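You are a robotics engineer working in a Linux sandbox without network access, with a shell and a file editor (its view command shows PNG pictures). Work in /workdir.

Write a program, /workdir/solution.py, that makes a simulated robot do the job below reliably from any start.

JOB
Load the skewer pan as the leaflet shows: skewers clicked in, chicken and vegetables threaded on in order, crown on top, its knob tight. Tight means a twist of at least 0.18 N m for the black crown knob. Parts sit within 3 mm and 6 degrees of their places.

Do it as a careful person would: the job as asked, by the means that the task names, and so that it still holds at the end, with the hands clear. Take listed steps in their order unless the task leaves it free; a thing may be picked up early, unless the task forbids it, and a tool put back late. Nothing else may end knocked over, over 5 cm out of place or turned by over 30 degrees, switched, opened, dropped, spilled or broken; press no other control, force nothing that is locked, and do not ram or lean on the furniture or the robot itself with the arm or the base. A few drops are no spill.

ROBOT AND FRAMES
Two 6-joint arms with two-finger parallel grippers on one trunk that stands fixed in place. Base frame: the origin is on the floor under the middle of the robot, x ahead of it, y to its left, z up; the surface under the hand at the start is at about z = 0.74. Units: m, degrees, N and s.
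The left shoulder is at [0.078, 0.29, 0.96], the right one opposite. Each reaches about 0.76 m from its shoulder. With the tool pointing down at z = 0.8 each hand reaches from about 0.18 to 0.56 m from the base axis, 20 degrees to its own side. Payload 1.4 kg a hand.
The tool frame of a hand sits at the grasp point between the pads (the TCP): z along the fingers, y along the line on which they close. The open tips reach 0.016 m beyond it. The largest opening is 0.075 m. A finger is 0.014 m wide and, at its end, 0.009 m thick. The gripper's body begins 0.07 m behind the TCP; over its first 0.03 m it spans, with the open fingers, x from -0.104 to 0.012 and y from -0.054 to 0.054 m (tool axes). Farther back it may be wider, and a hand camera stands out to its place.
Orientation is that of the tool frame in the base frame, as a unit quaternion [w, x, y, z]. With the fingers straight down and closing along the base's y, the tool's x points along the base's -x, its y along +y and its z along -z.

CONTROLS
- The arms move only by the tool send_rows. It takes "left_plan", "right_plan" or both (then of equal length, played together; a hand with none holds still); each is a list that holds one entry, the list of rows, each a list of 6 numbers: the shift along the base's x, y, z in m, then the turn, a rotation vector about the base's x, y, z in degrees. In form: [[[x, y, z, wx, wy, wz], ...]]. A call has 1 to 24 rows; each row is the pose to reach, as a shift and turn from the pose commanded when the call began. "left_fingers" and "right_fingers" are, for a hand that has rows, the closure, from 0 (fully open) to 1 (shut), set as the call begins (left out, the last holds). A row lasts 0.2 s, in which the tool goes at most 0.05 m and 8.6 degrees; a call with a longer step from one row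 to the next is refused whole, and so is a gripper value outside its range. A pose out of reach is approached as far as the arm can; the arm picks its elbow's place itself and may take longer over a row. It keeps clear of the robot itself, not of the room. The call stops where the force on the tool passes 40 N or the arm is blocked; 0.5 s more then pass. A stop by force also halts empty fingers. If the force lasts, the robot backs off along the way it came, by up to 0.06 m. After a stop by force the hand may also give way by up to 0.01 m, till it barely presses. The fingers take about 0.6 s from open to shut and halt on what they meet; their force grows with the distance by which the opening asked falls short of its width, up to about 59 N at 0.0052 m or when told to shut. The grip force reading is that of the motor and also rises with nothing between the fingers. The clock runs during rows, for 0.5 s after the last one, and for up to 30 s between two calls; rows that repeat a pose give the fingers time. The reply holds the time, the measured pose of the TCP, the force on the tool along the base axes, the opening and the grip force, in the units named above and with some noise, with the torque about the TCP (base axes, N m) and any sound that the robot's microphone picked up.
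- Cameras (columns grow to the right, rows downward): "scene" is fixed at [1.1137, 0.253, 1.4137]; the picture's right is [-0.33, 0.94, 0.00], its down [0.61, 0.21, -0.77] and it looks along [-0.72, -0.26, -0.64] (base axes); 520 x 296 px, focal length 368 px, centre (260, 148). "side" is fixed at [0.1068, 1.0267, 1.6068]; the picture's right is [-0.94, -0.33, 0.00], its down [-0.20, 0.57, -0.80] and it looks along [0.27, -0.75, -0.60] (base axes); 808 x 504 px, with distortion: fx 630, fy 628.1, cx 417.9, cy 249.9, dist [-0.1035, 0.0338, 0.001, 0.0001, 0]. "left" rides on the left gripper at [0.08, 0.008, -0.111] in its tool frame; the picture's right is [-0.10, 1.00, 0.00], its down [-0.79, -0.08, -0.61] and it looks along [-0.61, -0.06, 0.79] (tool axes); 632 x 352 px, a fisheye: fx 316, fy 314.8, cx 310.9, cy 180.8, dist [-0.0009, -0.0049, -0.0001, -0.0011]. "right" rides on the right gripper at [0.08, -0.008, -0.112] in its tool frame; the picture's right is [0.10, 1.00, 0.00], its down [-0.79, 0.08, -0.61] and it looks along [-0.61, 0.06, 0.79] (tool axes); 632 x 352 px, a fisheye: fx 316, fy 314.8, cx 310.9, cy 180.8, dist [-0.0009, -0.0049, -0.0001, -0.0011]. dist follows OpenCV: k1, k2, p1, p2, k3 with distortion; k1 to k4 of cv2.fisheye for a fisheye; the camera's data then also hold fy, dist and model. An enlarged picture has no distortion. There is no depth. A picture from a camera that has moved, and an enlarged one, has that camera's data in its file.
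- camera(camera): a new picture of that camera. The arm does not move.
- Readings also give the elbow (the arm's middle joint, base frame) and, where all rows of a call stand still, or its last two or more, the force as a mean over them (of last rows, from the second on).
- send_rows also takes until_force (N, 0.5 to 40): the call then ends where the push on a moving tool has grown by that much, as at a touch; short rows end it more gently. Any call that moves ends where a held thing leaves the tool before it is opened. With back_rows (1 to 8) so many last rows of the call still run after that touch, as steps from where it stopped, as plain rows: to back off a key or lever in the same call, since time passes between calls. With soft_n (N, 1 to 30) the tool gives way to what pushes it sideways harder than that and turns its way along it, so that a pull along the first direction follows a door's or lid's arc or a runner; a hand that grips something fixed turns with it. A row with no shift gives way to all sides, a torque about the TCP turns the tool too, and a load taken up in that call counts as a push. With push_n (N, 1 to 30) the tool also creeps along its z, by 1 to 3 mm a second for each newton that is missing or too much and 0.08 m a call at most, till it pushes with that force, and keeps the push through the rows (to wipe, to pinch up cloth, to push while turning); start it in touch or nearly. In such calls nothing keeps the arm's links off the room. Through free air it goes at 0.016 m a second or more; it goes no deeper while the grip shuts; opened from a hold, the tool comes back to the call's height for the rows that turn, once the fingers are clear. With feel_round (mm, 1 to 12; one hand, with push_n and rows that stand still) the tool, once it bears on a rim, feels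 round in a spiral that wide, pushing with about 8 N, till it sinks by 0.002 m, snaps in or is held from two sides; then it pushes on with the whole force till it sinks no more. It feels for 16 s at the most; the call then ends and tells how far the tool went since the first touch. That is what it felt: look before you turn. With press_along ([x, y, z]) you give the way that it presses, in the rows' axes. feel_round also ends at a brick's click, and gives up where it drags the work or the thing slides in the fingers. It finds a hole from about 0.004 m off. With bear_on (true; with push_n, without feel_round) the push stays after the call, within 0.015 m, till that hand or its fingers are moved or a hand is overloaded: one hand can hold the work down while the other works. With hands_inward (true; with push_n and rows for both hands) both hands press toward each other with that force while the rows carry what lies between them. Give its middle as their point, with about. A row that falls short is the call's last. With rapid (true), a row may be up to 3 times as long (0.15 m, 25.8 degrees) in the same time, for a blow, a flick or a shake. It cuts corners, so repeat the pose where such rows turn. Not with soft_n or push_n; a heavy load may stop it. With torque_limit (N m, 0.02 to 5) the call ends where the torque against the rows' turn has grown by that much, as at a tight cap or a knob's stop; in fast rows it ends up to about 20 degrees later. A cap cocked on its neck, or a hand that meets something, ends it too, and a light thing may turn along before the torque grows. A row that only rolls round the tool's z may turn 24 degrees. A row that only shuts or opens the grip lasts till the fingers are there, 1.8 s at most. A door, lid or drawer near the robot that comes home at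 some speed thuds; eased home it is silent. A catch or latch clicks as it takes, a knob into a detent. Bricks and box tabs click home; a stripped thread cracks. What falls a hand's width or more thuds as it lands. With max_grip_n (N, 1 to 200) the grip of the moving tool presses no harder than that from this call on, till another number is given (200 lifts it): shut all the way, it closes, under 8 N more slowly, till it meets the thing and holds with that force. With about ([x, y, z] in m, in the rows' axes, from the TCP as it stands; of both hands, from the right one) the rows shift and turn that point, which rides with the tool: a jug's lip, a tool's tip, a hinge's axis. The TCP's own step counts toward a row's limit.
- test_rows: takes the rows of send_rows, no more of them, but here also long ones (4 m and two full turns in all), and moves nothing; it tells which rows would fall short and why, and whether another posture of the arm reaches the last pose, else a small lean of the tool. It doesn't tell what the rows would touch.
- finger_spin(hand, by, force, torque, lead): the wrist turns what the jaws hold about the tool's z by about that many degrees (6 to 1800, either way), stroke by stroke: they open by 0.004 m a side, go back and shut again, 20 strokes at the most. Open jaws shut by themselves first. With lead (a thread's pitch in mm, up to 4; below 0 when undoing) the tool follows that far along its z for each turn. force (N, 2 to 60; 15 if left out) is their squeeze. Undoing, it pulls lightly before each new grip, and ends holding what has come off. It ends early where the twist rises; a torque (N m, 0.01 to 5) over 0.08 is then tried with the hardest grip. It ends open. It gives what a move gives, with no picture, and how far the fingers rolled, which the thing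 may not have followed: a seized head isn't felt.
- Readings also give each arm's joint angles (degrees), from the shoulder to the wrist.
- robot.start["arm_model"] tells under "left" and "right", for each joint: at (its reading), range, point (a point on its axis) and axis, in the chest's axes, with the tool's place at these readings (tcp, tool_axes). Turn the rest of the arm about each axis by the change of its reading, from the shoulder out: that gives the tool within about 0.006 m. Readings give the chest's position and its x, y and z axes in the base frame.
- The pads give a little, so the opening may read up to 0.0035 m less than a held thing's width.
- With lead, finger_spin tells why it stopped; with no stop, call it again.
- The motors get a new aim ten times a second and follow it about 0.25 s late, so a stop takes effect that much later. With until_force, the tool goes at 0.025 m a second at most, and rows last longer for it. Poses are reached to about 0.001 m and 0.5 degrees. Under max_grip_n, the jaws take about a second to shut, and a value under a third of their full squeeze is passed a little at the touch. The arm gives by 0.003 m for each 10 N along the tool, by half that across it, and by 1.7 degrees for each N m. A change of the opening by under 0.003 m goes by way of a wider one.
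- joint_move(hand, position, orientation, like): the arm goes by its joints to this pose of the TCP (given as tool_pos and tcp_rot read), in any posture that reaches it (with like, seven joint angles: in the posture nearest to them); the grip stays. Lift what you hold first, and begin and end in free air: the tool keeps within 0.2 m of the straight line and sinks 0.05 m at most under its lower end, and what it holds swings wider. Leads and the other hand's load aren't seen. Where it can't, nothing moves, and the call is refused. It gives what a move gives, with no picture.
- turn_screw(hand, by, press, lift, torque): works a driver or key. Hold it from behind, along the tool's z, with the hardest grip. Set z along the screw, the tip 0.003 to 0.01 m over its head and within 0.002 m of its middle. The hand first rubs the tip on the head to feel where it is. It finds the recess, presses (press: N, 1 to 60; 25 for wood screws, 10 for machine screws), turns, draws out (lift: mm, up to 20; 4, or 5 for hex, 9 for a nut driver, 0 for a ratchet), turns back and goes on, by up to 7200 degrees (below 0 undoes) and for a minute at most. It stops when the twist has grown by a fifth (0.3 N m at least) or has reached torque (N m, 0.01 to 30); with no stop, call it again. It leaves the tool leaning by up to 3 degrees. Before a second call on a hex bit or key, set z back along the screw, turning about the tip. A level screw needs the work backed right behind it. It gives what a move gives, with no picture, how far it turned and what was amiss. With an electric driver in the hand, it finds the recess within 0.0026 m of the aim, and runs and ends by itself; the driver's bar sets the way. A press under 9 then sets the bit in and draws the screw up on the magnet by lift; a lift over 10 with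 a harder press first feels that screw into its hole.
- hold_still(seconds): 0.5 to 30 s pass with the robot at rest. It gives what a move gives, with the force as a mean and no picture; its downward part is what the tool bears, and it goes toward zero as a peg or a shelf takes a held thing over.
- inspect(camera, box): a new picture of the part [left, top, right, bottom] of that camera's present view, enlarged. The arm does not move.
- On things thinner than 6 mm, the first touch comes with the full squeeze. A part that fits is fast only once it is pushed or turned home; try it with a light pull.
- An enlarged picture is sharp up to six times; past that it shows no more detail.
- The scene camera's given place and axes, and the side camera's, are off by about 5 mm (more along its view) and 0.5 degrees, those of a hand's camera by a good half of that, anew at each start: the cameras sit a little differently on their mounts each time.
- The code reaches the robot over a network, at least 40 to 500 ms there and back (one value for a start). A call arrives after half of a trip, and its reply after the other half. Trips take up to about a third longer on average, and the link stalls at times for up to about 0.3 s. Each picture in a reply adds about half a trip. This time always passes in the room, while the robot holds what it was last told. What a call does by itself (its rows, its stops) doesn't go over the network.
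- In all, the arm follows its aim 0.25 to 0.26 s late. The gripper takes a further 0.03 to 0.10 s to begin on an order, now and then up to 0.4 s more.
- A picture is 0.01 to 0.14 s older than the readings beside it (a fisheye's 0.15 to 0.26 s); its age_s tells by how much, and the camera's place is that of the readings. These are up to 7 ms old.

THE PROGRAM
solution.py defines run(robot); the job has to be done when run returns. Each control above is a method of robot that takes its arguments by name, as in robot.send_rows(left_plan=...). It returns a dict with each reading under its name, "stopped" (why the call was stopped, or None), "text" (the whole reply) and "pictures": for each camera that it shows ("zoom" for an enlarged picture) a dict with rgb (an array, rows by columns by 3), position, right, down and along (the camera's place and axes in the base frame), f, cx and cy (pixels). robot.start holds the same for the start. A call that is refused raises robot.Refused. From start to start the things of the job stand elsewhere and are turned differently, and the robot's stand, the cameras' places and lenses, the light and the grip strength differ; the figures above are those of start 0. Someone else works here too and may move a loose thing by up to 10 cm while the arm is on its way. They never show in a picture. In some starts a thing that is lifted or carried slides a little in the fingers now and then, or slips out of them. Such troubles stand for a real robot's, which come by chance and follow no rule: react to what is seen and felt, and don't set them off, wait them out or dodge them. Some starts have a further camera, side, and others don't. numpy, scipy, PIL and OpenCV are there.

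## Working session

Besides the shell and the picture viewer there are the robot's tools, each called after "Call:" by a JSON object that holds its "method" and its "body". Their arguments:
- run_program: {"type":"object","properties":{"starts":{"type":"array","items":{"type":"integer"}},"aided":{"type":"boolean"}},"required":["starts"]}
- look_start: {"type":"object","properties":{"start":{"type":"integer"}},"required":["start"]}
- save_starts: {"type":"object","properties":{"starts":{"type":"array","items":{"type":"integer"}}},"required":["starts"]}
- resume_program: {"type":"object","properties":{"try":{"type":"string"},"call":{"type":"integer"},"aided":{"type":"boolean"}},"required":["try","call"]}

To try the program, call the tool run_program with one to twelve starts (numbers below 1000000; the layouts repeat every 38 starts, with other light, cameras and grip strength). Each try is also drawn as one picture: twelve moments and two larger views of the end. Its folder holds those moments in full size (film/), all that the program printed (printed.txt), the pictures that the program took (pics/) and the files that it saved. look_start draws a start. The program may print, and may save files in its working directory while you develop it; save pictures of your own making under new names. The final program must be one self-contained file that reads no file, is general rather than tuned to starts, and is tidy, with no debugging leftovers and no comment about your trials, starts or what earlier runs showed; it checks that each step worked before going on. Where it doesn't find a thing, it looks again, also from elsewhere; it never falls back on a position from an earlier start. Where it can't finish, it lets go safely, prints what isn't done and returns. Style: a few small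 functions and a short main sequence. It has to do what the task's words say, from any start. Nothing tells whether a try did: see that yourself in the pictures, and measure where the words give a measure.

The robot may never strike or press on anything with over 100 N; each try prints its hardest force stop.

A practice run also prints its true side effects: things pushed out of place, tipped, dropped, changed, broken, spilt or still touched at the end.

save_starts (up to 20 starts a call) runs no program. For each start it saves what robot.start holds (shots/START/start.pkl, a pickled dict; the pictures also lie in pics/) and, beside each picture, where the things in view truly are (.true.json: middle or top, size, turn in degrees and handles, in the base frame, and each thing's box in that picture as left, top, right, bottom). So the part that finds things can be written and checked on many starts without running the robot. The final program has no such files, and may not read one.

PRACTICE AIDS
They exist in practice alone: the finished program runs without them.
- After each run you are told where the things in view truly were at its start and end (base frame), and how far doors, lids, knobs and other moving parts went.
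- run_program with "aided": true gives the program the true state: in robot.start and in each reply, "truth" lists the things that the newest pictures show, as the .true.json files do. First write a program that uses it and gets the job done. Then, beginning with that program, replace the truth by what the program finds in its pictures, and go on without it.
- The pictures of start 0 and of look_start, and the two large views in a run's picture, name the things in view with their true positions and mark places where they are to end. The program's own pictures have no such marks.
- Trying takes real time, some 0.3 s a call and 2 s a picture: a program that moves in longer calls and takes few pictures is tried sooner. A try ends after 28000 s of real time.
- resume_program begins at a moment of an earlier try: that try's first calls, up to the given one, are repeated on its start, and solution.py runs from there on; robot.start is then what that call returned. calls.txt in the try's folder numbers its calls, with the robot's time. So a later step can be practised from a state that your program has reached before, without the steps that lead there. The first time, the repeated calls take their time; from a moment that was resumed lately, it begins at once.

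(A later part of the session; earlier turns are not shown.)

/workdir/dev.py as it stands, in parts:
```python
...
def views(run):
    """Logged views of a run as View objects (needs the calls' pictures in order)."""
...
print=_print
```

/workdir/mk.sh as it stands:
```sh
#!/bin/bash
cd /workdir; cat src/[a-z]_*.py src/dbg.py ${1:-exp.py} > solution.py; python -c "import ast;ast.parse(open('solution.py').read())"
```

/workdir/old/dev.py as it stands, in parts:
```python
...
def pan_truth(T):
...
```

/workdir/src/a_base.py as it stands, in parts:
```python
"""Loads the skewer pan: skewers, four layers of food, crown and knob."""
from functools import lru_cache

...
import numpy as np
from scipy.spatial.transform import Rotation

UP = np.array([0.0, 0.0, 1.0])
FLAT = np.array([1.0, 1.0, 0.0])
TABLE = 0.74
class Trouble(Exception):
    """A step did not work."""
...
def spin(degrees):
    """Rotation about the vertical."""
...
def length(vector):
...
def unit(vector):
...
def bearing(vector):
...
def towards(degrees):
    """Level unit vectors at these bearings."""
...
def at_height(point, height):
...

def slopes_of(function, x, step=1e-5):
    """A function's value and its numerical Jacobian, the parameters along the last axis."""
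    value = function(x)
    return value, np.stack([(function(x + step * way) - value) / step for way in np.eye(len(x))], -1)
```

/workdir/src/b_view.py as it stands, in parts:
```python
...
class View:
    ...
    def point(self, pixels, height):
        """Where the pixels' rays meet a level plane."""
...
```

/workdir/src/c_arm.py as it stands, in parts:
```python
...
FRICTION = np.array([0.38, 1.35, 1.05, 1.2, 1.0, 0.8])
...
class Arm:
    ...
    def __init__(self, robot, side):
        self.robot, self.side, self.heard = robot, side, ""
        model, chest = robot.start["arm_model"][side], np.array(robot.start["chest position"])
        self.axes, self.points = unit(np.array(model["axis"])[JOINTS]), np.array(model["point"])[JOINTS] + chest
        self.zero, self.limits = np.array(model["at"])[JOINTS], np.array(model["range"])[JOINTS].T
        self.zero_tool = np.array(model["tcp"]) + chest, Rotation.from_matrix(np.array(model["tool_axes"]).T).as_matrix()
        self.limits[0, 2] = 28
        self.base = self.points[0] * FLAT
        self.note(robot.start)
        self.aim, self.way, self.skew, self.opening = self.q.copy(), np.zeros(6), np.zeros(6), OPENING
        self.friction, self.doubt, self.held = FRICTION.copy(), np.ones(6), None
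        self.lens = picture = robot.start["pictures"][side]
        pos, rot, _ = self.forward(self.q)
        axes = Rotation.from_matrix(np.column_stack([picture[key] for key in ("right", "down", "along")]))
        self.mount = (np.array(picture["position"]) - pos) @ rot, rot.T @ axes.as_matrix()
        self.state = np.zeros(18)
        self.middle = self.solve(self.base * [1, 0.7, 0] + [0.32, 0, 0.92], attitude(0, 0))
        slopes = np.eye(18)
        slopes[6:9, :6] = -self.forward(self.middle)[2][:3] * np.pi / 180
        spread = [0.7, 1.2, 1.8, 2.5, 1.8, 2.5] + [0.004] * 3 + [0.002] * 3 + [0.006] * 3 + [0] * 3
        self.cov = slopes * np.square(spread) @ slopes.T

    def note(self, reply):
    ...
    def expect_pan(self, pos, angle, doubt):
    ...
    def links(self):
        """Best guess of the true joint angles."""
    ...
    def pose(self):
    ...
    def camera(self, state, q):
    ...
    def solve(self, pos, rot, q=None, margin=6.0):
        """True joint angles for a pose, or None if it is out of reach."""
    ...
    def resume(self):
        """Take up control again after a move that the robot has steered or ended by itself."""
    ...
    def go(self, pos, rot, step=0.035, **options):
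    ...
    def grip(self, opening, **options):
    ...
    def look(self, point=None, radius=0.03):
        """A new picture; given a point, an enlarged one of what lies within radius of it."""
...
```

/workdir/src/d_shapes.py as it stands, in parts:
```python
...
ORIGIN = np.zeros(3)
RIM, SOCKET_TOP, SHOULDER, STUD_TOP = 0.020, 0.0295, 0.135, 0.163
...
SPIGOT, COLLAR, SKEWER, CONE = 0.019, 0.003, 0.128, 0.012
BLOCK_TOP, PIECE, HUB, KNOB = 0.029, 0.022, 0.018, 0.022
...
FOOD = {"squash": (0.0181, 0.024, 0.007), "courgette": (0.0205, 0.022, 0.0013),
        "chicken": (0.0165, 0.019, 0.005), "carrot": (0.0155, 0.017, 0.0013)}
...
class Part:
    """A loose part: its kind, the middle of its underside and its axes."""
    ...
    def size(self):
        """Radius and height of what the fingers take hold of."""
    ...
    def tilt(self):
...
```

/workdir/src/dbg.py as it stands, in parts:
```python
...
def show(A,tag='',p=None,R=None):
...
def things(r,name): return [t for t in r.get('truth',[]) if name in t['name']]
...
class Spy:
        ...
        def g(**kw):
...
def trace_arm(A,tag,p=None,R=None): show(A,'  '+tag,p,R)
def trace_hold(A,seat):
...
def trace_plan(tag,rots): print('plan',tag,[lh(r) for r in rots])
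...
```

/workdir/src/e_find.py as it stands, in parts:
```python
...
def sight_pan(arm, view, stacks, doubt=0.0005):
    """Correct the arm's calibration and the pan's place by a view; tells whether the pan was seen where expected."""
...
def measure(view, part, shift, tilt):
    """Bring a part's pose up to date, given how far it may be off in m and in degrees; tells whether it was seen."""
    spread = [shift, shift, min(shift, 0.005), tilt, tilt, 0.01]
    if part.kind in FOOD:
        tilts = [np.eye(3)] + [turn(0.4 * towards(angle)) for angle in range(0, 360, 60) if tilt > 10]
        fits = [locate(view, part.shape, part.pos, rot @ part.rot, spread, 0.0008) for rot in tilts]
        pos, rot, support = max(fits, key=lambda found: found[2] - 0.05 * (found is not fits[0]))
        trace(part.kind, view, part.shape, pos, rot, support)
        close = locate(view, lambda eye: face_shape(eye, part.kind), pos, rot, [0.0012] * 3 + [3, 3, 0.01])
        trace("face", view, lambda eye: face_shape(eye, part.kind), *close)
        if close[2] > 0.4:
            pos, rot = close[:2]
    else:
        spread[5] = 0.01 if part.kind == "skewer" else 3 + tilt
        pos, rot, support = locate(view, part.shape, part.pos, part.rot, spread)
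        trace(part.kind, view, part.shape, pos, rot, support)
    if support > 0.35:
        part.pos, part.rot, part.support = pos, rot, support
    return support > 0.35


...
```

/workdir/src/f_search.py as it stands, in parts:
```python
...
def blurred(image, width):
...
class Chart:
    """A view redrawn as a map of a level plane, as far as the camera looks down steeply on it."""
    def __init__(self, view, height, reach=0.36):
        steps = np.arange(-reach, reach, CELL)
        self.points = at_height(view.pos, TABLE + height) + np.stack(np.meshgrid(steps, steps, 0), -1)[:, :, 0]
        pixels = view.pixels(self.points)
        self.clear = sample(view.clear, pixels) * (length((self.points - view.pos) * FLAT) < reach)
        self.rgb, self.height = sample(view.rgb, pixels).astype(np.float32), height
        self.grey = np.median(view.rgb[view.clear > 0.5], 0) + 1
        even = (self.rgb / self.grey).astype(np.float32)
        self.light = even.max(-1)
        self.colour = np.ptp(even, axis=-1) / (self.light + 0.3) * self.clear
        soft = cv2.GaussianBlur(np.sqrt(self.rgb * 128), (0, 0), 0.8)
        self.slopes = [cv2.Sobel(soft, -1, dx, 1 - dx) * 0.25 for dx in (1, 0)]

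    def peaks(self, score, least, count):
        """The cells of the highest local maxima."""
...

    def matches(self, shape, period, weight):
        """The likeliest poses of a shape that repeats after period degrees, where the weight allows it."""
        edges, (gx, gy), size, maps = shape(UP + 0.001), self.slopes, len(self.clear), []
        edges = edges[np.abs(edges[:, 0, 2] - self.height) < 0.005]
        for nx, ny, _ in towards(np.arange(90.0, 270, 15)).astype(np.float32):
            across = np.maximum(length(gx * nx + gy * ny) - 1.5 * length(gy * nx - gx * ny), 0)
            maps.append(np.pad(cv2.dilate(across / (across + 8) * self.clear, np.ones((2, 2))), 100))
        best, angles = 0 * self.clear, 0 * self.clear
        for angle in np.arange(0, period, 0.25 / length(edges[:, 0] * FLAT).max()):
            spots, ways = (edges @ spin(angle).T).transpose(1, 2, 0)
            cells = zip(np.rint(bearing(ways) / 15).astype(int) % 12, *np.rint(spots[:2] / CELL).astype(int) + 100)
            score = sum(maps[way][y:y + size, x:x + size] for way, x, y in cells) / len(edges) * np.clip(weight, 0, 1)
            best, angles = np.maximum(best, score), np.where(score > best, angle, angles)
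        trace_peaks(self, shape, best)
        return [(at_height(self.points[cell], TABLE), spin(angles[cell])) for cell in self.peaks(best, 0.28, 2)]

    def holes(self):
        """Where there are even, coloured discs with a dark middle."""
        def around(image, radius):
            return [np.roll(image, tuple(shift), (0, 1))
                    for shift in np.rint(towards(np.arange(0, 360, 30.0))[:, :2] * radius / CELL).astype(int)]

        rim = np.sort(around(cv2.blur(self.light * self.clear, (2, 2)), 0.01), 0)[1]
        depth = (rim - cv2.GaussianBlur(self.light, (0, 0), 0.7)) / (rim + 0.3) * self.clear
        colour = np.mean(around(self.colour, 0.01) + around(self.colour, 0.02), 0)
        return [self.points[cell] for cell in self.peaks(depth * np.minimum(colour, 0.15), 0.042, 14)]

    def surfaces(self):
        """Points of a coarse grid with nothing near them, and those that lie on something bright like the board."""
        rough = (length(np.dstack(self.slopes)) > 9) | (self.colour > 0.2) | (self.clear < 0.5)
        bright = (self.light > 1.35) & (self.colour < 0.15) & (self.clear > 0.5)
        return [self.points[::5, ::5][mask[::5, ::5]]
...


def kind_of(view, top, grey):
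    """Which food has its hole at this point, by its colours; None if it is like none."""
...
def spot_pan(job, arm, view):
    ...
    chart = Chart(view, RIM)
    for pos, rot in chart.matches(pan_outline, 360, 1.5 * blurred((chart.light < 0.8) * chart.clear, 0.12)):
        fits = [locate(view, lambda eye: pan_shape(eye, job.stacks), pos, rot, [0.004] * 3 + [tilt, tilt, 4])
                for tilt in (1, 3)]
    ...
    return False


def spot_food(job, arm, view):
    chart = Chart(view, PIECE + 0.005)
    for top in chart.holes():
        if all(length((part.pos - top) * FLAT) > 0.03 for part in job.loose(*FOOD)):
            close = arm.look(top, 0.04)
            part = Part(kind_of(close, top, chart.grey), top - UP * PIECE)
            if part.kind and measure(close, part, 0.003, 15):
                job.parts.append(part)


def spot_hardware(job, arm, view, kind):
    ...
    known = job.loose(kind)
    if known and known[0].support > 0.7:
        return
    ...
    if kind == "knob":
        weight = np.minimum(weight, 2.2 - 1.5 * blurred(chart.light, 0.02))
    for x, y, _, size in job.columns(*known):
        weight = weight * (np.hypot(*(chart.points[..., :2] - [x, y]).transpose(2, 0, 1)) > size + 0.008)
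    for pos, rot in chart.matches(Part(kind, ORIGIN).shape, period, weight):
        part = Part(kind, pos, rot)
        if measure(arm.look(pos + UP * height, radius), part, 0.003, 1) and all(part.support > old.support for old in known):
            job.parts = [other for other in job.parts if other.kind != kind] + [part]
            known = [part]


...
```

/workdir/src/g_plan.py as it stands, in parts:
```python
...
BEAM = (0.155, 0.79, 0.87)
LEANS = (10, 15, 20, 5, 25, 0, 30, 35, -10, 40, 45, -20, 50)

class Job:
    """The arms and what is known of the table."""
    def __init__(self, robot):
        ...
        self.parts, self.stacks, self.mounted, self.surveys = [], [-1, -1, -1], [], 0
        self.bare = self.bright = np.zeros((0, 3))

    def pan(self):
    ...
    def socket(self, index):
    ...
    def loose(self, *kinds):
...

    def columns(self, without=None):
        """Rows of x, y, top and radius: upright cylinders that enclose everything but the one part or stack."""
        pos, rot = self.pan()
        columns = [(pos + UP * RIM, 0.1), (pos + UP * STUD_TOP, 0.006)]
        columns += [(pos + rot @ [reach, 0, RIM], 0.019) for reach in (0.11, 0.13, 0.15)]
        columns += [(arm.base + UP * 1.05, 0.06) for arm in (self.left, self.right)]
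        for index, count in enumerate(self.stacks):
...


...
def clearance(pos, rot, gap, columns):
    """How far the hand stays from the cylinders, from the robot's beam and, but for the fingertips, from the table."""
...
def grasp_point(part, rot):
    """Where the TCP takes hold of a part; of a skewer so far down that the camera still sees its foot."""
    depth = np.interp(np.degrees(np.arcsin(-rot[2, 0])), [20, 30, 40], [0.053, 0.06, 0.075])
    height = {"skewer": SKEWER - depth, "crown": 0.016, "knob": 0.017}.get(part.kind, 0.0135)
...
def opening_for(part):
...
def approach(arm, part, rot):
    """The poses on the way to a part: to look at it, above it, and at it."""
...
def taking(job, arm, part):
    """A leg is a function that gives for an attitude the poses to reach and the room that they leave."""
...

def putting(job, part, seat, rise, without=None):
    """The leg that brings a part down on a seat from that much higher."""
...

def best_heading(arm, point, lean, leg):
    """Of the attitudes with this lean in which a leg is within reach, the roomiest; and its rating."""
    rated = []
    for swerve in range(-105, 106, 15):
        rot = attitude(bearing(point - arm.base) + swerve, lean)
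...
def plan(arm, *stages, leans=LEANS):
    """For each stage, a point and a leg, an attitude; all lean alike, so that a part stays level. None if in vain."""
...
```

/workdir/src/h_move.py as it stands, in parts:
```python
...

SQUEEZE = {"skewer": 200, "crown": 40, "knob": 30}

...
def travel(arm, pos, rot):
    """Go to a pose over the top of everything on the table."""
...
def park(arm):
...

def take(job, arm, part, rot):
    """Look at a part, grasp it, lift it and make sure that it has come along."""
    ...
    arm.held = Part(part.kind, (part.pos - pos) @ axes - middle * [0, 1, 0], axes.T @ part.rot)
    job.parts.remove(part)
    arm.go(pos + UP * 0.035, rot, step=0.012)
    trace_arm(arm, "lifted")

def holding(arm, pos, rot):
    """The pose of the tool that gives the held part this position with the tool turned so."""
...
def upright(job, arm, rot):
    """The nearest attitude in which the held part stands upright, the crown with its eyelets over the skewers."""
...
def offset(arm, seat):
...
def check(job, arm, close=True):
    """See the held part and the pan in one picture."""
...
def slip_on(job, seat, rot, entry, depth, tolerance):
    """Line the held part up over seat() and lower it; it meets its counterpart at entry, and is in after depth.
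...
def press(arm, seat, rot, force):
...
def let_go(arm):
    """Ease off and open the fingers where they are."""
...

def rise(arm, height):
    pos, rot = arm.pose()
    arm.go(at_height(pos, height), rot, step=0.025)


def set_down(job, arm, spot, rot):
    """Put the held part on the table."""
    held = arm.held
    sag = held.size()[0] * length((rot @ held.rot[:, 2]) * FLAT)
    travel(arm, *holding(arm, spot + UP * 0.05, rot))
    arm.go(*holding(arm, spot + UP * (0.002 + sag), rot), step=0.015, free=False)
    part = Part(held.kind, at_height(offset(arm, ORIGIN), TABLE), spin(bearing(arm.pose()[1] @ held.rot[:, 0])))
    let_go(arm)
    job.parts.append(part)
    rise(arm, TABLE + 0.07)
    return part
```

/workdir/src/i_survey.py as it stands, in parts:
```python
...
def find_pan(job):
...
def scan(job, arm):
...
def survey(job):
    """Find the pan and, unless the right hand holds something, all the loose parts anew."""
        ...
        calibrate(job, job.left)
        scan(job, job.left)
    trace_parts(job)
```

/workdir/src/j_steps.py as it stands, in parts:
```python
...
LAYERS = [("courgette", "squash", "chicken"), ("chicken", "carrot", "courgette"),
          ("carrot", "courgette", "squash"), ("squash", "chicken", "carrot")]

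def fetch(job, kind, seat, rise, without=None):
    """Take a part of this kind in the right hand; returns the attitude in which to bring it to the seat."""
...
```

View /workdir/pics/m.png

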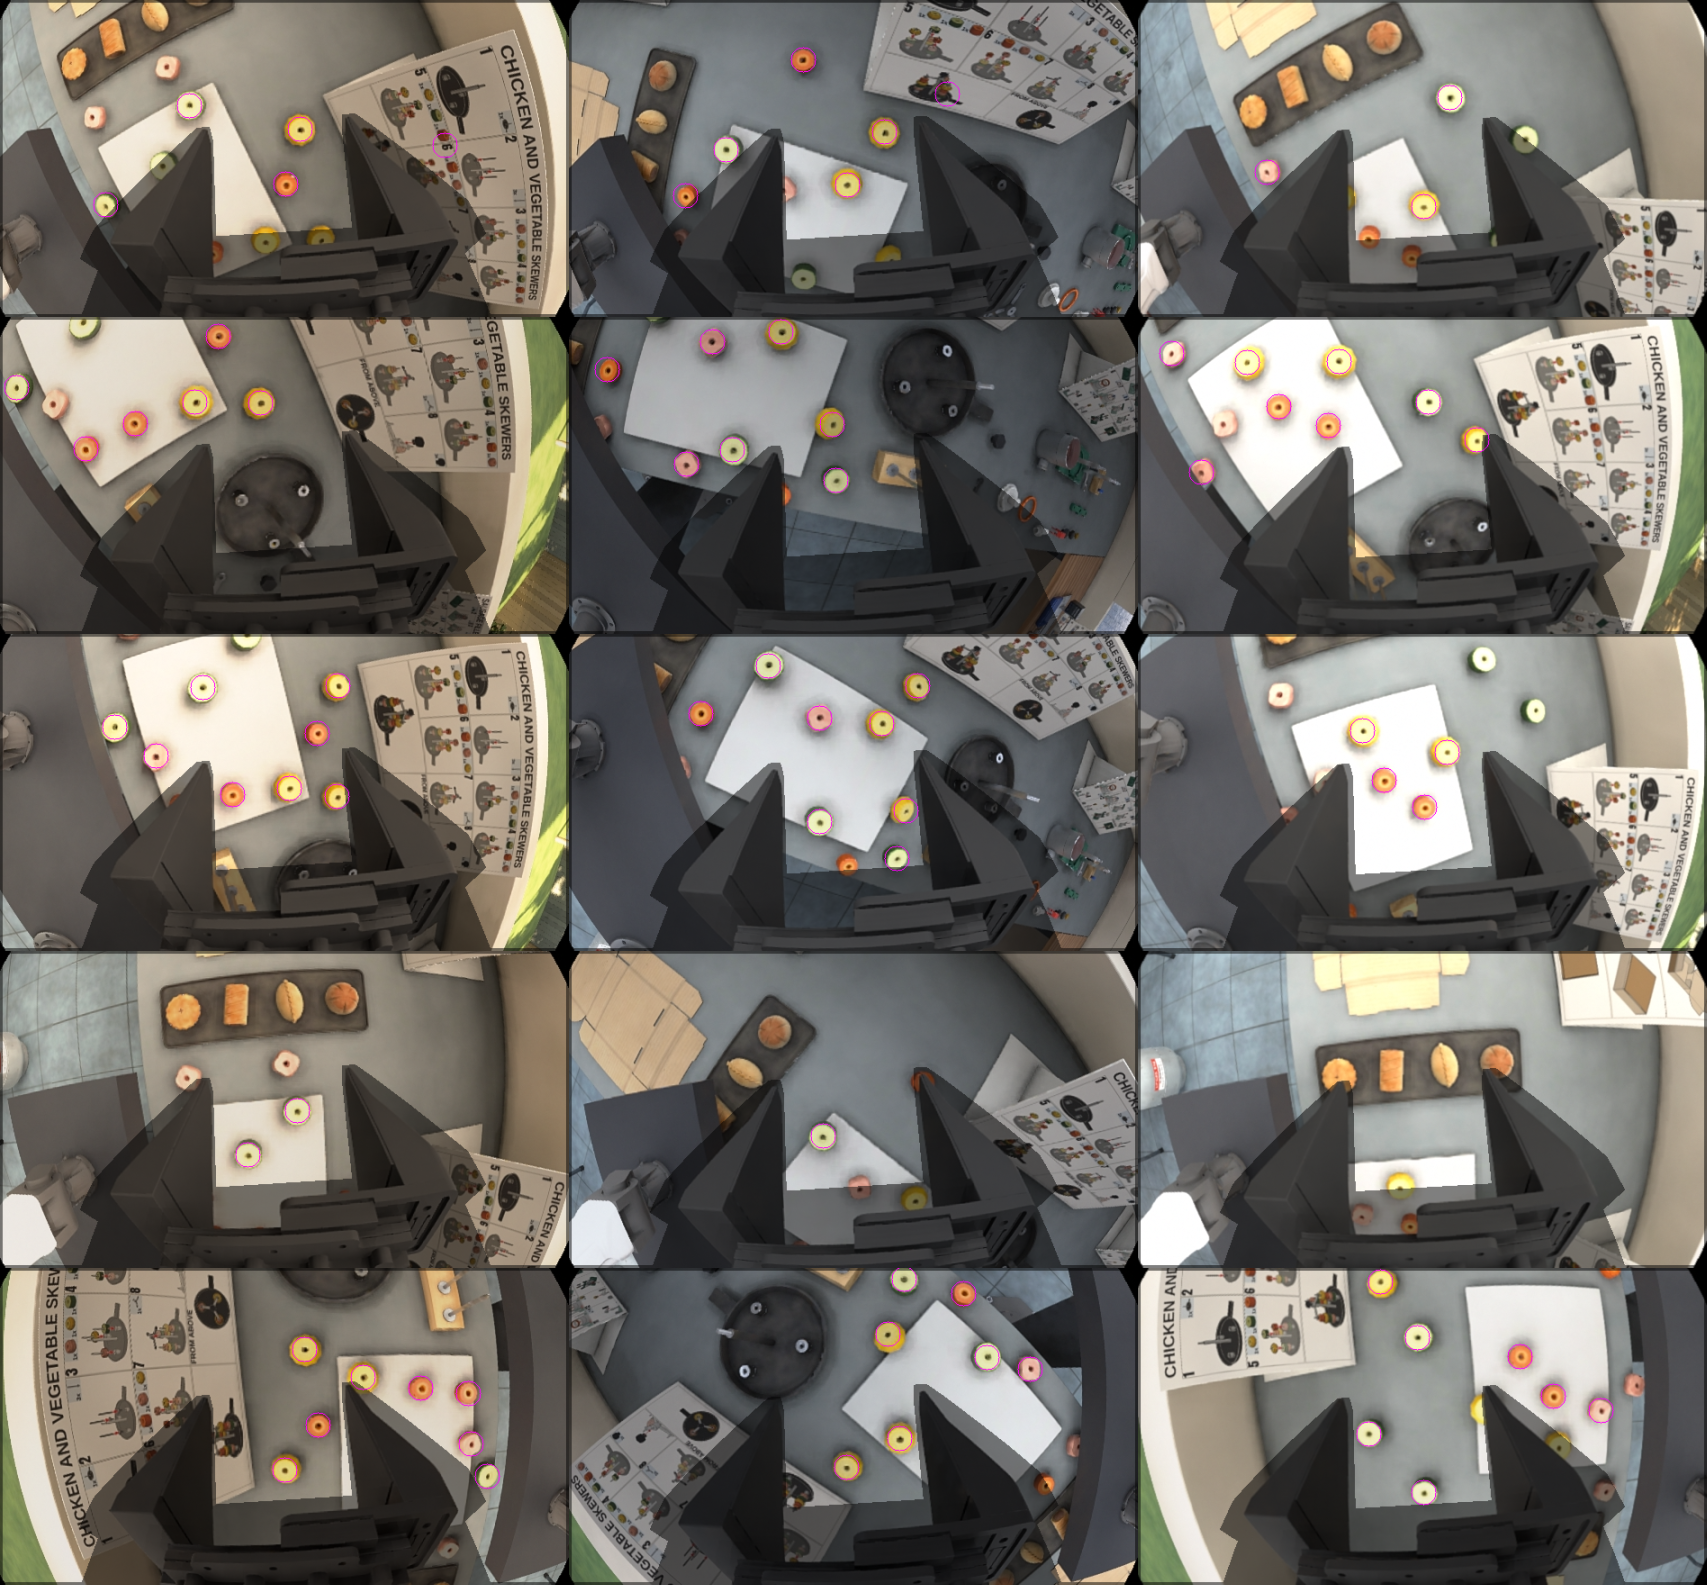

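```bash
cd /workdir; grep -H "\] knob 0\.[4-9]" runs/025*/printed.txt; python mont.py pics/m.png 3 .8 $(for r in runs/025*; do n=$(grep "\] knob 0\.[5-9]" $r/printed.txt | head -1 | sed 's/.*\[\([0-9]*\)\] knob.*/\1/'); printf "$r/t%03d_knob.jpg " $n; done); grep -h "spot\|\] pan\|peaks [pbc]" runs/025_start15/printed.txt | cut -c1-150
```

```text
runs/025_start15/printed.txt:  [8] knob 0.47 [ 776.0 -154.1  741.0] [-0.2  0.4 32.3]
runs/025_start15/printed.txt:  [29] knob 0.54 [ 779.0 -151.6  740.2] [ 0.1 -0.2 33.4]
runs/025_start15/printed.txt:  [58] knob 0.40 [629.7 269.9 740.2] [-0.4  0.2 31.1]
runs/025_start2/printed.txt:  [21] knob 0.66 [ 351.1 -257.5  742.4] [-0.3  0.0 23.0]
runs/025_start2/printed.txt:  [27] knob 0.65 [ 351.2 -255.8  743.0] [-0.2 -0.3 23.8]
runs/025_start2/printed.txt:  [30] knob 0.53 [ 351.5 -263.1  740.7] [-0.4 -0.0 24.8]
runs/025_start24/printed.txt:  [11] knob 0.66 [ 266.0 -303.6  743.0] [-0.1 -0.5 17.1]
runs/025_start24/printed.txt:  [26] knob 0.53 [ 272.2 -304.4  742.9] [ 0.1 -0.1 16.9]
runs/025_start24/printed.txt:  [31] knob 0.51 [ 268.7 -302.5  743.5] [-0.3  0.0 16.6]
runs/025_start24/printed.txt:  [33] knob 0.64 [ 266.9 -307.5  741.3] [-0.5 -0.4 16.0]
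  peaks pan [([0.56, -0.34], 0.19)]
  peaks pan [([0.63, 0.03], 0.35), ([0.18, -0.09], 0.26), ([0.58, -0.02], 0.25)]
  [1] spot 0.57 [636.8  35.9 744.6] [ -0.8   3.2 -43.3]
  [2] pan 0.70 [645.0  40.5 733.4] [  0.4   1.7 -42.7]
  [3] pan 0.71 [660.4  34.8 747.1] [  0.5  -1.0 -42.8]
  [4] pan 0.66 [658.1  28.3 740.1] [  0.1   0.0 -44.7]
  [5] pan 0.70 [658.9  24.7 738.6] [ -0.1  -0.0 -44.9]
  peaks block [([0.55, -0.11], 0.28), ([0.53, -0.13], 0.25)]
  peaks crown [([0.67, -0.27], 0.61), ([0.62, -0.31], 0.3), ([0.69, -0.32], 0.28)]
  peaks block [([0.56, -0.1], 0.75), ([0.48, 0.17], 0.36), ([0.45, 0.01], 0.33)]
  [31] pan 0.71 [662.9  25.6 745.8] [  0.9  -0.6 -44.7]
  [32] pan 0.76 [659.2  29.3 738.0] [  0.0   0.3 -44.3]
  [33] pan 0.76 [659.8  23.9 741.4] [ -0.2  -0.3 -44.9]
```

View /workdir/pics/m.png

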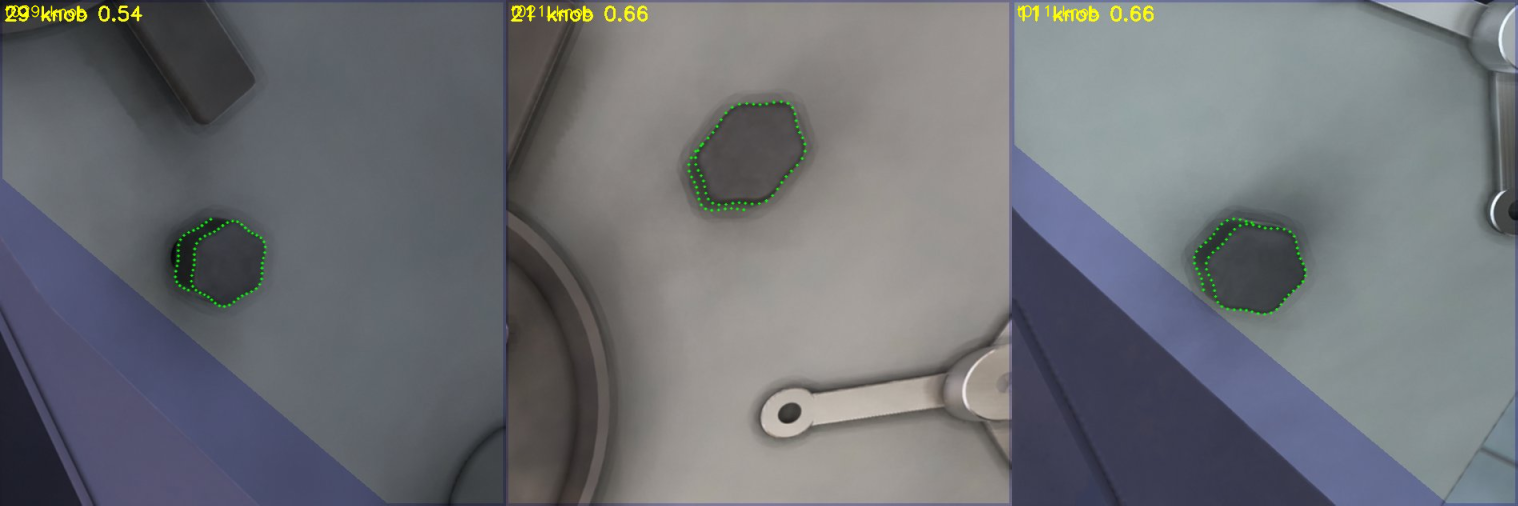

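```bash
cd /workdir; cat > sub.py <<'E'
def sub(f,a,b):
    f='/workdir/src/'+[g for g in __import__('os').listdir('/workdir/src') if g.startswith(f)][0];s=open(f).read();assert s.count(a)==1,(f,s.count(a),a);open(f,'w').write(s.replace(a,b))
def cut(f,a,b,new=''):
    """replace from marker a up to (not including) marker b"""
    f='/workdir/src/'+[g for g in __import__('os').listdir('/workdir/src') if g.startswith(f)][0];s=open(f).read();i=s.index(a);j=s.index(b,i) if b else len(s);open(f,'w').write(s[:i]+new+s[j:])
E
python - <<'E'
from sub import *
sub('f_',"np.median(view.rgb[view.clear > 0.5], 0) + 1","np.median(self.rgb[self.clear > 0.5], 0) + 1")
sub('f_',"""        colour = np.mean(around(self.colour, 0.01) + around(self.colour, 0.02), 0)
        return [self.points[cell] for cell in self.peaks(depth * np.minimum(colour, 0.15), 0.042, 14)]""",
"""        colour = np.mean(around(self.colour, 0.01) + around(self.colour, 0.016), 0)
        return [self.points[cell] for cell in self.peaks(depth * np.minimum(colour / 0.07, 1), 0.35, 14)]""")
sub('f_',"        self.slopes = [cv2.Sobel(soft, -1, dx, 1 - dx) * 0.25 for dx in (1, 0)]\n","        self.slopes = [cv2.Sobel(soft, -1, dx, 1 - dx) * 0.25 for dx in (1, 0)]\n        self.rough = length(np.dstack(self.slopes))\n")
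sub('f_',"(length(np.dstack(self.slopes)) > 9)","(self.rough > 9)")
sub('f_',"weight = np.minimum(weight, 2.2 - 1.5 * blurred(chart.light, 0.02))","weight = np.min([weight, 2.2 - 1.5 * blurred(chart.light, 0.02), 1.8 - blurred(chart.rough, 0.014) / 6], 0)")
sub('f_',"if part.kind and measure(close, part, 0.003, 15):","if part.kind and measure(close, part, 0.003, 15) and part.support > 0.55 and part.tilt() < 40:")
sub('f_',"kind_of(close, top, chart.grey)","kind_of(close, top, arm.grey)")
sub('f_',"    chart = Chart(view, PIECE + 0.005)\n","    chart = Chart(view, PIECE + 0.005)\n    arm.grey = chart.grey\n")
sub('f_',"known[0].support > 0.7","known[0].support > 0.6")
sub('f_',"""        if measure(arm.look(pos + UP * height, radius), part, 0.003, 1) and all(part.support > old.support for old in known):
""","""        measure(arm.look(pos + UP * height, radius), part, 0.003, 1)
        if part.support > max([0.42] + [old.support for old in known]):
""")
sub('f_',"self.peaks(best, 0.28, 2)","self.peaks(best, 0.25, 2)")
sub('c_',"self.friction, self.doubt, self.held = FRICTION.copy(), np.ones(6), None","self.friction, self.doubt, self.held, self.grey = FRICTION.copy(), np.ones(6), None, np.ones(3)")
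sub('e_',"""        if close[2] > 0.4:
            pos, rot = close[:2]
""","""        pos, rot, support = *(close[:2] if close[2] > 0.4 else (pos, rot)), (support + close[2]) / 2
""")
sub('i_',"""        scan(job, job.left)
""","""        scan(job, job.left)
    job.places += [job.pan()[0][:2]] + [part.pos[:2] for part in job.parts]
""")
sub('g_',"self.bare = self.bright = np.zeros((0, 3))","self.bare, self.bright, self.places = np.zeros((0, 3)), np.zeros((0, 3)), []")
sub('g_','''    def columns(self, without=None):''','''    def on_table(self, points):
        """Which of the points lie between places where parts have been seen."""
        return Delaunay(self.places).find_simplex(points[..., :2]) >= 0

    def columns(self, without=None):''')
sub('a_',"from scipy.spatial.transform","from scipy.spatial import Delaunay\nfrom scipy.spatial.transform")
cut('g_','def putting(','def best_heading','''def putting(job, part, seat, top, without=None):
    """The leg that brings a part down on a seat, with the TCP coming from the height top."""
    def leg(rot):
        pos = grasp_point(Part(part.kind, seat), rot)
        return [(at_height(pos, top), rot), (pos, rot)], clearance(pos, rot, opening_for(part) - 0.008, columns)

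    columns = job.columns(without)
    return leg


''')
sub('g_',"""    rated = []
    for swerve""","""    rated = []
    for swerve""")
s=open('src/g_plan.py').read()
open('src/g_plan.py','w').write(s+'''

def room_at(points, columns):
    """How far each point is from the nearest cylinder, seen from above."""
    return (length(points[..., None, :2] - columns[:, :2]) - columns[:, 3]).min(-1, initial=1.0)


def free_spots(job, part, goal, avoid=np.zeros((0, 4))):
    """Some places near a goal where the part can be laid flat."""
    room = room_at(job.bare, np.vstack([job.columns(part), avoid])) - (0.06 if part.kind == "crown" else 0.025)
    usable, spots = (room > 0.02) & job.on_table(job.bare), []
    for spot in job.bare[usable][np.argsort((length(job.bare - goal) - 2 * np.minimum(room, 0.05))[usable])]:
        if len(spots) < 8 and all(length(spot - other) > 0.04 for other in spots):
            spots.append(at_height(spot, TABLE))
    return spots


def pan_track(job, shift):
    """Cylinders that cover the ground which the pan and its handle sweep."""
    return np.vstack([job.columns()[:4] + [*shift[:2] * share, 0, 0] for share in np.linspace(0.2, 1, 5)])


def pan_shift(job):
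    """The best way to draw the pan towards the right arm, and the small parts that lie in that way."""
    pos, small = job.pan()[0], job.loose("knob", *FOOD)
    fixed = np.array([[*top, radius] for part in job.loose("block", "crown") for top, radius in part.columns()]
                     + [[*point, 0.004] for point in job.bright[length(job.bright - pos) > 0.11]])
    options = [(length((pos - job.right.base) * FLAT) - EASY_REACH - 0.02, 0, ORIGIN, [])]
    for angle in bearing(job.right.base - pos) + np.arange(-75, 76, 7.5):
        for shift in np.outer(np.arange(0.02, 0.22, 0.01), towards(angle)):
            track = pan_track(job, shift)
            if (room_at(track, fixed) - track[:, 3]).min() < 0.008 or not job.on_table(pos + shift + 0.05 * unit(shift)):
                break
            blockers = [part for part in small if room_at(part.pos, track) < part.size()[0] + 0.012]
            left = max(length((pos + shift - job.right.base) * FLAT) - EASY_REACH, 0)
            options.append((left + 0.012 * len(blockers) + 0.05 * length(shift), len(options), shift, blockers))
    return min(options)[2:]
''')
sub('g_',"LEANS = (","EASY_REACH = 0.46\nLEANS = (")
sub('g_',"""        columns = [(pos + UP * RIM, 0.1), (pos + UP * STUD_TOP, 0.006)]
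        columns += [(pos + rot @ [reach, 0, RIM], 0.019) for reach in (0.11, 0.13, 0.15)]
""","""        columns = [(pos + UP * RIM, 0.1)] + [(pos + rot @ [reach, 0, RIM], 0.019) for reach in (0.11, 0.13, 0.15)]
        columns += [(pos + UP * STUD_TOP, 0.006)] * (without != "post")
""")
cut('h_','def take(','def holding','''def behind_beam(arm, point):
    eye = arm.camera(arm.state, arm.links() - arm.state[:6])[0]
    return any(np.interp(z, [point[2], eye[2]], [point[0] - 0.012, eye[0]]) < BEAM[0] for z in BEAM[1:])


def take(job, arm, part, rot):
    """Look at a part, grasp it, lift it and make sure that it has come along."""
    def update(radius, shift, tilt):
        if not behind_beam(arm, part.pos + UP * PIECE) and not measure(arm.look(part.pos + UP * 0.018, radius), part, shift, tilt):
            raise Trouble("the %s is not where it was" % part.kind)

    park(job.left if arm is job.right else job.right)
    arm.opening = opening_for(part)
    travel(arm, *approach(arm, part, rot)[0])
    update(0.07 if part.kind == "crown" else 0.055, 0.007, 15 if part.kind in FOOD else 1)
    arm.go(*approach(arm, part, rot)[1])
    for _ in range(3):
        arm.go(grasp_point(part, rot), rot, step=0.025)
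        update(0.07 if part.kind == "crown" else 0.045, 0.003, 2)
        trace_arm(arm, "grasp", grasp_point(part, rot), rot)
        if length(arm.pose()[0] - grasp_point(part, rot)) < 0.004:
            break
    arm.grip(0, max_grip_n=SQUEEZE.get(part.kind, 20))
    if not grips(arm, part):
        arm.grip(opening_for(part))
        raise Trouble("the fingers have missed the %s" % part.kind)
    pos, axes = arm.pose()
    middle = (grasp_point(part, axes) - pos) @ axes
    arm.held = Part(part.kind, (part.pos - pos) @ axes - middle * [0, 1, 0], axes.T @ part.rot)
    job.parts.remove(part)
    arm.go(pos + UP * 0.035, rot, step=0.012)
    trace_arm(arm, "lifted")


def grips(arm, part):
    """Whether the opening is that of fingers which hold the part."""
    return max(2 * part.size()[0] - 0.009, 0.002) < arm.gap < 2 * part.size()[0] + 0.006


''')
cut('h_','def rise(','def set_down','''def rise(arm, height):
    """Go straight up, as far towards that height as the arm reaches."""
    pos, rot = arm.pose()
    for z in np.arange(height, pos[2], -0.01):
        if arm.solve(at_height(pos, z), rot, margin=0.0) is not None:
            return arm.go(at_height(pos, z), rot, step=0.025)


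''')
cut('h_','def set_down(',None,'''def set_down(job, arm, spot, rot):
    """Put the held part on the table, or on the board if that is where the spot lies."""
    held, spot = arm.held, spot + UP * 0.01 * np.any(length((job.bright - spot) * FLAT) < 0.012)
    sag = held.size()[0] * length((rot @ held.rot[:, 2]) * FLAT)
    travel(arm, *holding(arm, spot + UP * 0.05, rot))
    arm.go(*holding(arm, spot + UP * sag, rot), step=0.015, free=False)
    part = Part(held.kind, at_height(offset(arm, ORIGIN), spot[2]), spin(bearing(arm.pose()[1] @ held.rot[:, 0])))
    let_go(arm)
    job.parts.append(part)
    rise(arm, TABLE + 0.08)


def put_aside(job, arm):
    """Lay the held part on a free spot."""
    lean = np.degrees(np.arcsin(-arm.pose()[1][2, 0])) if arm.held.kind == "skewer" else lean_of(arm.held)
    for spot in free_spots(job, arm.held, HANDOVER):
        rot, _ = best_heading(arm, spot, lean, putting(job, arm.held, spot, TABLE + 0.08))
        if rot is not None:
            return set_down(job, arm, spot, rot)
    raise Trouble("there is no room to put the %s down" % arm.held.kind)


def shift_part(job, part, spots):
    """Carry a part to one of these spots with whichever hand can; tells whether one could."""
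    for spot in spots:
        for arm in sorted([job.left, job.right], key=lambda arm: length(arm.base - part.pos)):
            attitudes = plan(arm, (part.pos, taking(job, arm, part)), (spot, putting(job, part, spot, TABLE + 0.08, part)))
            if attitudes:
                trace_plan("pass " + arm.side + str(spot), attitudes)
                take(job, arm, part, attitudes[0])
                set_down(job, arm, spot, attitudes[1])
                return True
    return False
''')
sub('h_','''    lean = np.degrees(np.arcsin(-arm.pose()[1][2, 0])) if arm.held.kind == "skewer" else lean_of(arm.held)
''','')
sub('h_',"best_heading(arm, spot, lean, putting","best_heading(arm, spot, arm.lean, putting")
sub('h_',"    job.parts.remove(part)\n","    arm.lean = lean_of(rot)\n    job.parts.remove(part)\n")
sub('h_','SQUEEZE = ','HANDOVER = np.array([0.33, 0.02, TABLE])\nSQUEEZE = ')
sub('c_',"self.robot, self.side, self.heard = robot, side, \"\"","self.robot, self.side, self.heard, self.lean = robot, side, \"\", 0.0")
sub('g_',"np.degrees(np.arcsin(-rot[2, 0]))","lean_of(rot)")
sub('a_','def slopes_of','def lean_of(rot):\n    return np.degrees(np.arcsin(-rot[2, 0]))\n\n\ndef slopes_of')
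cut('j_','def fetch(',None,'''def draw_pan(job):
    """Draw the pan by its post towards the right arm, if it stands far off and there is room."""
    arm, (shift, blockers) = job.right, pan_shift(job)
    if arm.held or job.mounted or length(shift) == 0:
        return
    for part in blockers:
        if not shift_part(job, part, free_spots(job, part, part.pos, pan_track(job, shift))):
            return
    post, columns = job.pan()[0] + UP * 0.11, job.columns("post")

    def leg(rot):
        poses = [(pos + step, rot) for pos in (post, post + UP * 0.08) for step in (ORIGIN, shift)]
        return poses, clearance(post, rot, 0.036, columns)

    rot = (plan(arm, (post, leg)) or [None])[0]
    if rot is None:
        raise Trouble("the pan is out of reach")
    trace_plan("drag" + str(shift * 1000), [rot])
    park(job.left)
    arm.opening = 0.036
    travel(arm, post + UP * 0.08, rot)
    if not sight_pan(arm, arm.look(), job.stacks, 0.002):
        raise Trouble("the pan is not where it was")
    post = job.pan()[0] + UP * 0.11
    arm.go(post, rot, step=0.025)
    arm.grip(0, max_grip_n=40)
    for _ in range(2):
        arm.go(post + shift + (post + shift - arm.pose()[0]) * (_ > 0), rot, step=0.012, free=False)
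        trace_arm(arm, "drag", post + shift, rot)
    let_go(arm)
    arm.expect_pan(arm.pose()[0], arm.state[17], 0.01)
    rise(arm, TABLE + 0.2)
    find_pan(job)


def route(job, part, seat, leg):
    """The attitude in which the right hand can take the part and then bring it to the seat, or None."""
    arm, first = job.right, taking(job, job.right, part)

    def both(rot):
        twist = job.right.state[17] - bearing(part.rot[:, 0])
        swerve = bearing(-rot[:, 0]) + twist - bearing(seat - arm.base)
        (poses, room), (more, space) = first(rot), leg(spin(twist - 120 * round(swerve / 120)) @ rot)
        return poses + more, min(room, space)

    stages = [(part.pos, both)] if part.kind == "crown" else [(part.pos, first), (seat, leg)]
    return (plan(arm, *stages, leans=LEANS[:-2]) or [None])[0] if part.tilt() < 9 else None


def fetch(job, kind, seat, top, without=None):
    """Get a part of this kind into the right hand; returns the attitude in which to bring it to the seat."""
    arm = job.right
    for _ in range(5):
        leg = putting(job, Part(kind, seat), seat, top, without)
        if arm.held:
            rot, _ = best_heading(arm, seat, arm.lean, lambda rot: leg(upright(job, arm, rot)))
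            if rot is not None:
                trace_plan("deliver", [upright(job, arm, rot)])
                return upright(job, arm, rot)
            if kind == "skewer":
                raise Trouble("the skewer cannot be brought to its socket")
            put_aside(job, arm)
        parts = sorted(job.loose(kind), key=lambda part: length(part.pos - arm.base))
        part, rot = next(((part, rot) for part in parts if (rot := route(job, part, seat, leg)) is not None), (None, None))
        if part:
            trace_plan(kind, [rot])
            take(job, arm, part, rot)
        elif kind == "skewer" or not any(shift_part(job, part, handovers(job, part, seat, leg)) for part in parts):
            break
    raise Trouble("no %s is found within reach" % kind)


def handovers(job, part, seat, leg):
    """The free spots from which the right hand could bring the part to the seat."""
    others = copy(job)
    others.parts = [other for other in job.parts if other is not part]
    return (spot for spot in free_spots(job, part, HANDOVER) if route(others, Part(part.kind, spot), seat, leg) is not None)


def click_in(job, index):
    arm, seat = job.right, lambda: job.socket(index)
    rot = fetch(job, "skewer", seat(), TABLE + 0.175)
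    arm.heard = ""
    rot = slip_on(job, seat, rot, SPIGOT, 0.012, 0.0013)
    for force in 3, 6, 10, 14:
        if "snap" not in arm.heard:
            press(arm, seat(), rot, force)
    if "snap" not in arm.heard:
        raise Trouble("the skewer does not click in")
    job.stacks[index] = 0
    let_go(arm)
    rise(arm, TABLE + 0.185)


def thread(job, index):
    arm, seat = job.right, lambda: job.socket(index) + UP * (COLLAR + PIECE * job.stacks[index])
    kind, entry = LAYERS[job.stacks[index]][index], SKEWER - COLLAR - PIECE * job.stacks[index]
    rot = fetch(job, kind, seat() + UP * (entry - 0.04), TABLE + 0.195, index)
    rot = slip_on(job, seat, rot, entry, 0.024, 0.002)
    columns, height = job.columns(index), entry - 0.024
    while height > 0.006 and clearance(*holding(arm, seat() + UP * (height - 0.003), rot), 0.066, columns) > 0.003:
        height -= 0.003
    trace_arm(arm, "drop %.3f" % height)
    arm.go(*holding(arm, seat() + UP * height, rot), step=0.012, free=False)
    let_go(arm)
    piece = Part(kind, seat())
    view = arm.look(seat() + UP * 0.015, 0.045)
    seen = measure(view, piece, 0.003, 2)
    trace_arm(arm, "seated %s %s %s" % (seen, (piece.pos - seat()) * 1000, kind_of(view, seat() + UP * PIECE, arm.grey)))
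    job.stacks[index] += 1
    rise(arm, TABLE + 0.185)


def put_crown(job):
    arm, seat = job.right, lambda: job.pan()[0] + UP * SHOULDER
    rot = fetch(job, "crown", seat(), TABLE + 0.205)
    rot = slip_on(job, seat, rot, STUD_TOP - SHOULDER, 0.016, 0.0012)
    press(arm, seat(), rot, 2)
    check(job, arm)
    trace_hold(arm, seat())
    job.mounted.append("crown")
    let_go(arm)
    rise(arm, TABLE + 0.2)
''')
sub('a_',"from functools","from copy import copy\nfrom functools")
E
cat > exp.py <<'E'
def step(job,f,*a):
    for n in range(3):
        try: return f(job,*a)
        except Trouble as t:
            print('TROUBLE',t)
            if n==2: raise
            for A in job.left,job.right:
                if A.held and not grips(A,A.held): A.held=None
                rise(A,.97)
            survey(job)
def run(robot):
    robot=Spy(robot);job=Job(robot);A=job.right
    c,_=pan_truth(robot.start);zero=abs(c[0]-.557)<.002
    survey(job);step(job,draw_pan)
    if zero:
        for k in np.argsort([-length(job.socket(k)-A.base) for k in range(3)]): step(job,click_in,k)
        for layer in LAYERS:
            for k in range(3):
                step(job,thread,k)
                robot.camera(camera='scene');print([(t['name'],t['centre'],t['tilt']) for t in robot.last['truth'] if t['centre'][2]>.77],A.friction)
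        step(job,put_crown)
    else:
        step(job,put_crown)
    robot.camera(camera='scene');print(things(robot.last,'crown'))
    seat=lambda:job.pan()[0]+UP*(SHOULDER+HUB)
    global LEANS
    if not zero: LEANS=(0,5,10,0,0)
    rot=step(job,fetch,'knob',seat(),TABLE+.21)
    travel(A,*holding(A,seat()+UP*.04,rot));check(job,A,False)
    for count,height in enumerate([.024]+[.017]*4):
        rot=upright(job,A,rot);A.go(*holding(A,seat()+UP*height,rot),step=.012);check(job,A);trace_hold(A,seat())
        if count and length(offset(A,seat())*FLAT)<.001: break
    A.go(*holding(A,seat()+UP*.002,rot),step=.004,free=False);check(job,A);trace_hold(A,seat())
    for n in range(5):
        r=robot.finger_spin(hand='right',by=720,force=15,torque=.25,lead=1);A.note(r);A.resume();show(A,'spin')
        A.look(seat(),.04);robot.camera(camera='scene');print(things(robot.last,'knob'),pan_truth(robot.last)[1])
    A.held=None;rise(A,.96)
    park(A)
E
./mk.sh; cat > s6.py <<'E'
from dev import *
for run in sys.argv[1:]:
    V=[v for v in views(run) if not v.log['zoom']]
    V=[v for v in V if v.log['side']=='right'][-5:]+V[-5:]
    for v in V:
        ch=Chart(v,.027);print([np.round(p[:2]*100).astype(int).tolist() for p in ch.holes()],end=' ')
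        ch=Chart(v,KNOB);w=np.min([1.6 - 10 * blurred(ch.colour, 0.03), 2.2 - 1.5 * blurred(ch.light, 0.02), 1.8 - blurred(ch.rough, 0.014) / 6], 0);ch.matches(Part('knob',0).shape,60,w)
E
python s6.py 025_start24 025_start2
```

```text
[[67, -28]]   peaks knob [([0.79, -0.28], 0.74), ([0.27, -0.31], 0.72), ([0.68, -0.2], 0.5)]
[[52, 4], [43, 17], [37, 9], [65, -7], [57, -5], [71, -1], [19, -7]]   peaks knob [([0.27, -0.3], 0.67), ([0.43, -0.15], 0.31), ([0.41, -0.16], 0.28)]
[]   peaks knob [([0.27, -0.3], 0.64), ([0.42, -0.15], 0.34), ([0.54, -0.23], 0.33)]
[]   peaks knob [([0.27, -0.31], 0.6), ([0.44, -0.31], 0.34), ([0.4, -0.3], 0.32)]
[[51, 4], [64, -7], [69, -1], [56, -5], [18, -7], [78, -4]]   peaks knob [([0.15, 0.01], 0.39), ([0.73, -0.07], 0.39), ([0.52, -0.19], 0.33)]
[[53, 29], [21, 32], [42, 16]]   peaks knob [([0.51, 0.45], 0.46), ([0.22, 0.37], 0.41), ([0.51, 0.38], 0.37)]
[[52, 4], [43, 16], [65, -8], [37, 8], [32, 14], [21, 31]]   peaks knob [([0.41, -0.16], 0.36), ([0.22, 0.36], 0.36), ([0.4, -0.18], 0.32)]
[[31, 23], [60, 19]]   peaks knob [([0.21, 0.37], 0.4), ([-0.01, 0.35], 0.36), ([-0.04, 0.3], 0.34)]
[]   peaks knob [([0.5, 0.46], 0.41), ([0.13, 0.42], 0.31), ([0.21, 0.46], 0.29)]
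[[52, 4], [64, -8], [53, 28], [61, 18], [69, -4], [23, 17], [57, -6], [32, 14]]   peaks knob [([0.15, 0.07], 0.43), ([0.15, -0.01], 0.36), ([0.73, 0.0], 0.29)]
[]   peaks knob [([0.45, -0.26], 0.35), ([0.41, -0.19], 0.35), ([0.44, -0.22], 0.33)]
[[49, 6], [40, 11], [31, 13], [47, 17], [63, -7]]   peaks knob [([0.35, -0.25], 0.63), ([0.65, 0.01], 0.48), ([0.65, -0.03], 0.41)]
[]   peaks knob [([0.35, -0.26], 0.62), ([0.48, -0.04], 0.39), ([0.41, -0.19], 0.36)]
[[64, -57]]   peaks knob [([0.35, -0.27], 0.6), ([0.44, -0.27], 0.38), ([0.14, -0.42], 0.32)]
[[63, -8], [48, 5]]   peaks knob [([0.74, -0.08], 0.47), ([0.64, -0.0], 0.45), ([0.15, -0.08], 0.45)]
[[53, 25], [40, 35], [24, 42], [47, 18], [39, 42], [18, 28]]   peaks knob [([0.23, 0.48], 0.45), ([0.8, 0.21], 0.32), ([0.29, 0.55], 0.31)]
[[40, 10], [48, 6], [18, 27], [47, 17], [32, 12], [61, 12], [23, 21], [23, 13]]   peaks knob [([0.64, -0.02], 0.45), ([0.64, -0.06], 0.39), ([0.61, -0.02], 0.38)]
[[52, 24], [22, 21], [48, 6], [18, 27], [40, 10], [47, 17]]   peaks knob [([0.6, 0.18], 0.35), ([-0.01, 0.33], 0.28), ([0.02, 0.32], 0.27)]
[[38, 43], [39, 36], [31, 29]]   peaks knob [([0.5, 0.56], 0.38), ([0.13, 0.43], 0.31), ([0.5, 0.49], 0.3)]
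[[48, 6], [40, 11], [18, 28], [47, 17], [52, 24], [23, 14], [22, 22], [76, 5], [60, 13]]   peaks knob [([0.63, -0.05], 0.47), ([0.63, -0.01], 0.45), ([0.15, 0.09], 0.42)]
```

```bash
cd /workdir; python - <<'E'
from sub import *
sub('f_',"1), 0.35, 14)]","1), 0.24, 14)]")
sub('f_',"def matches(self, shape, period, weight):","def matches(self, shape, period, weight, least):")
sub('f_',"self.peaks(best, 0.25, 2)","self.peaks(best, least, 2)")
sub('f_',"chart.clear, 0.12)):","chart.clear, 0.12), 0.22):")
sub('f_',".shape, period, weight):",".shape, period, weight, 0.35):")
E
./mk.sh
```

```text
(no output)
```

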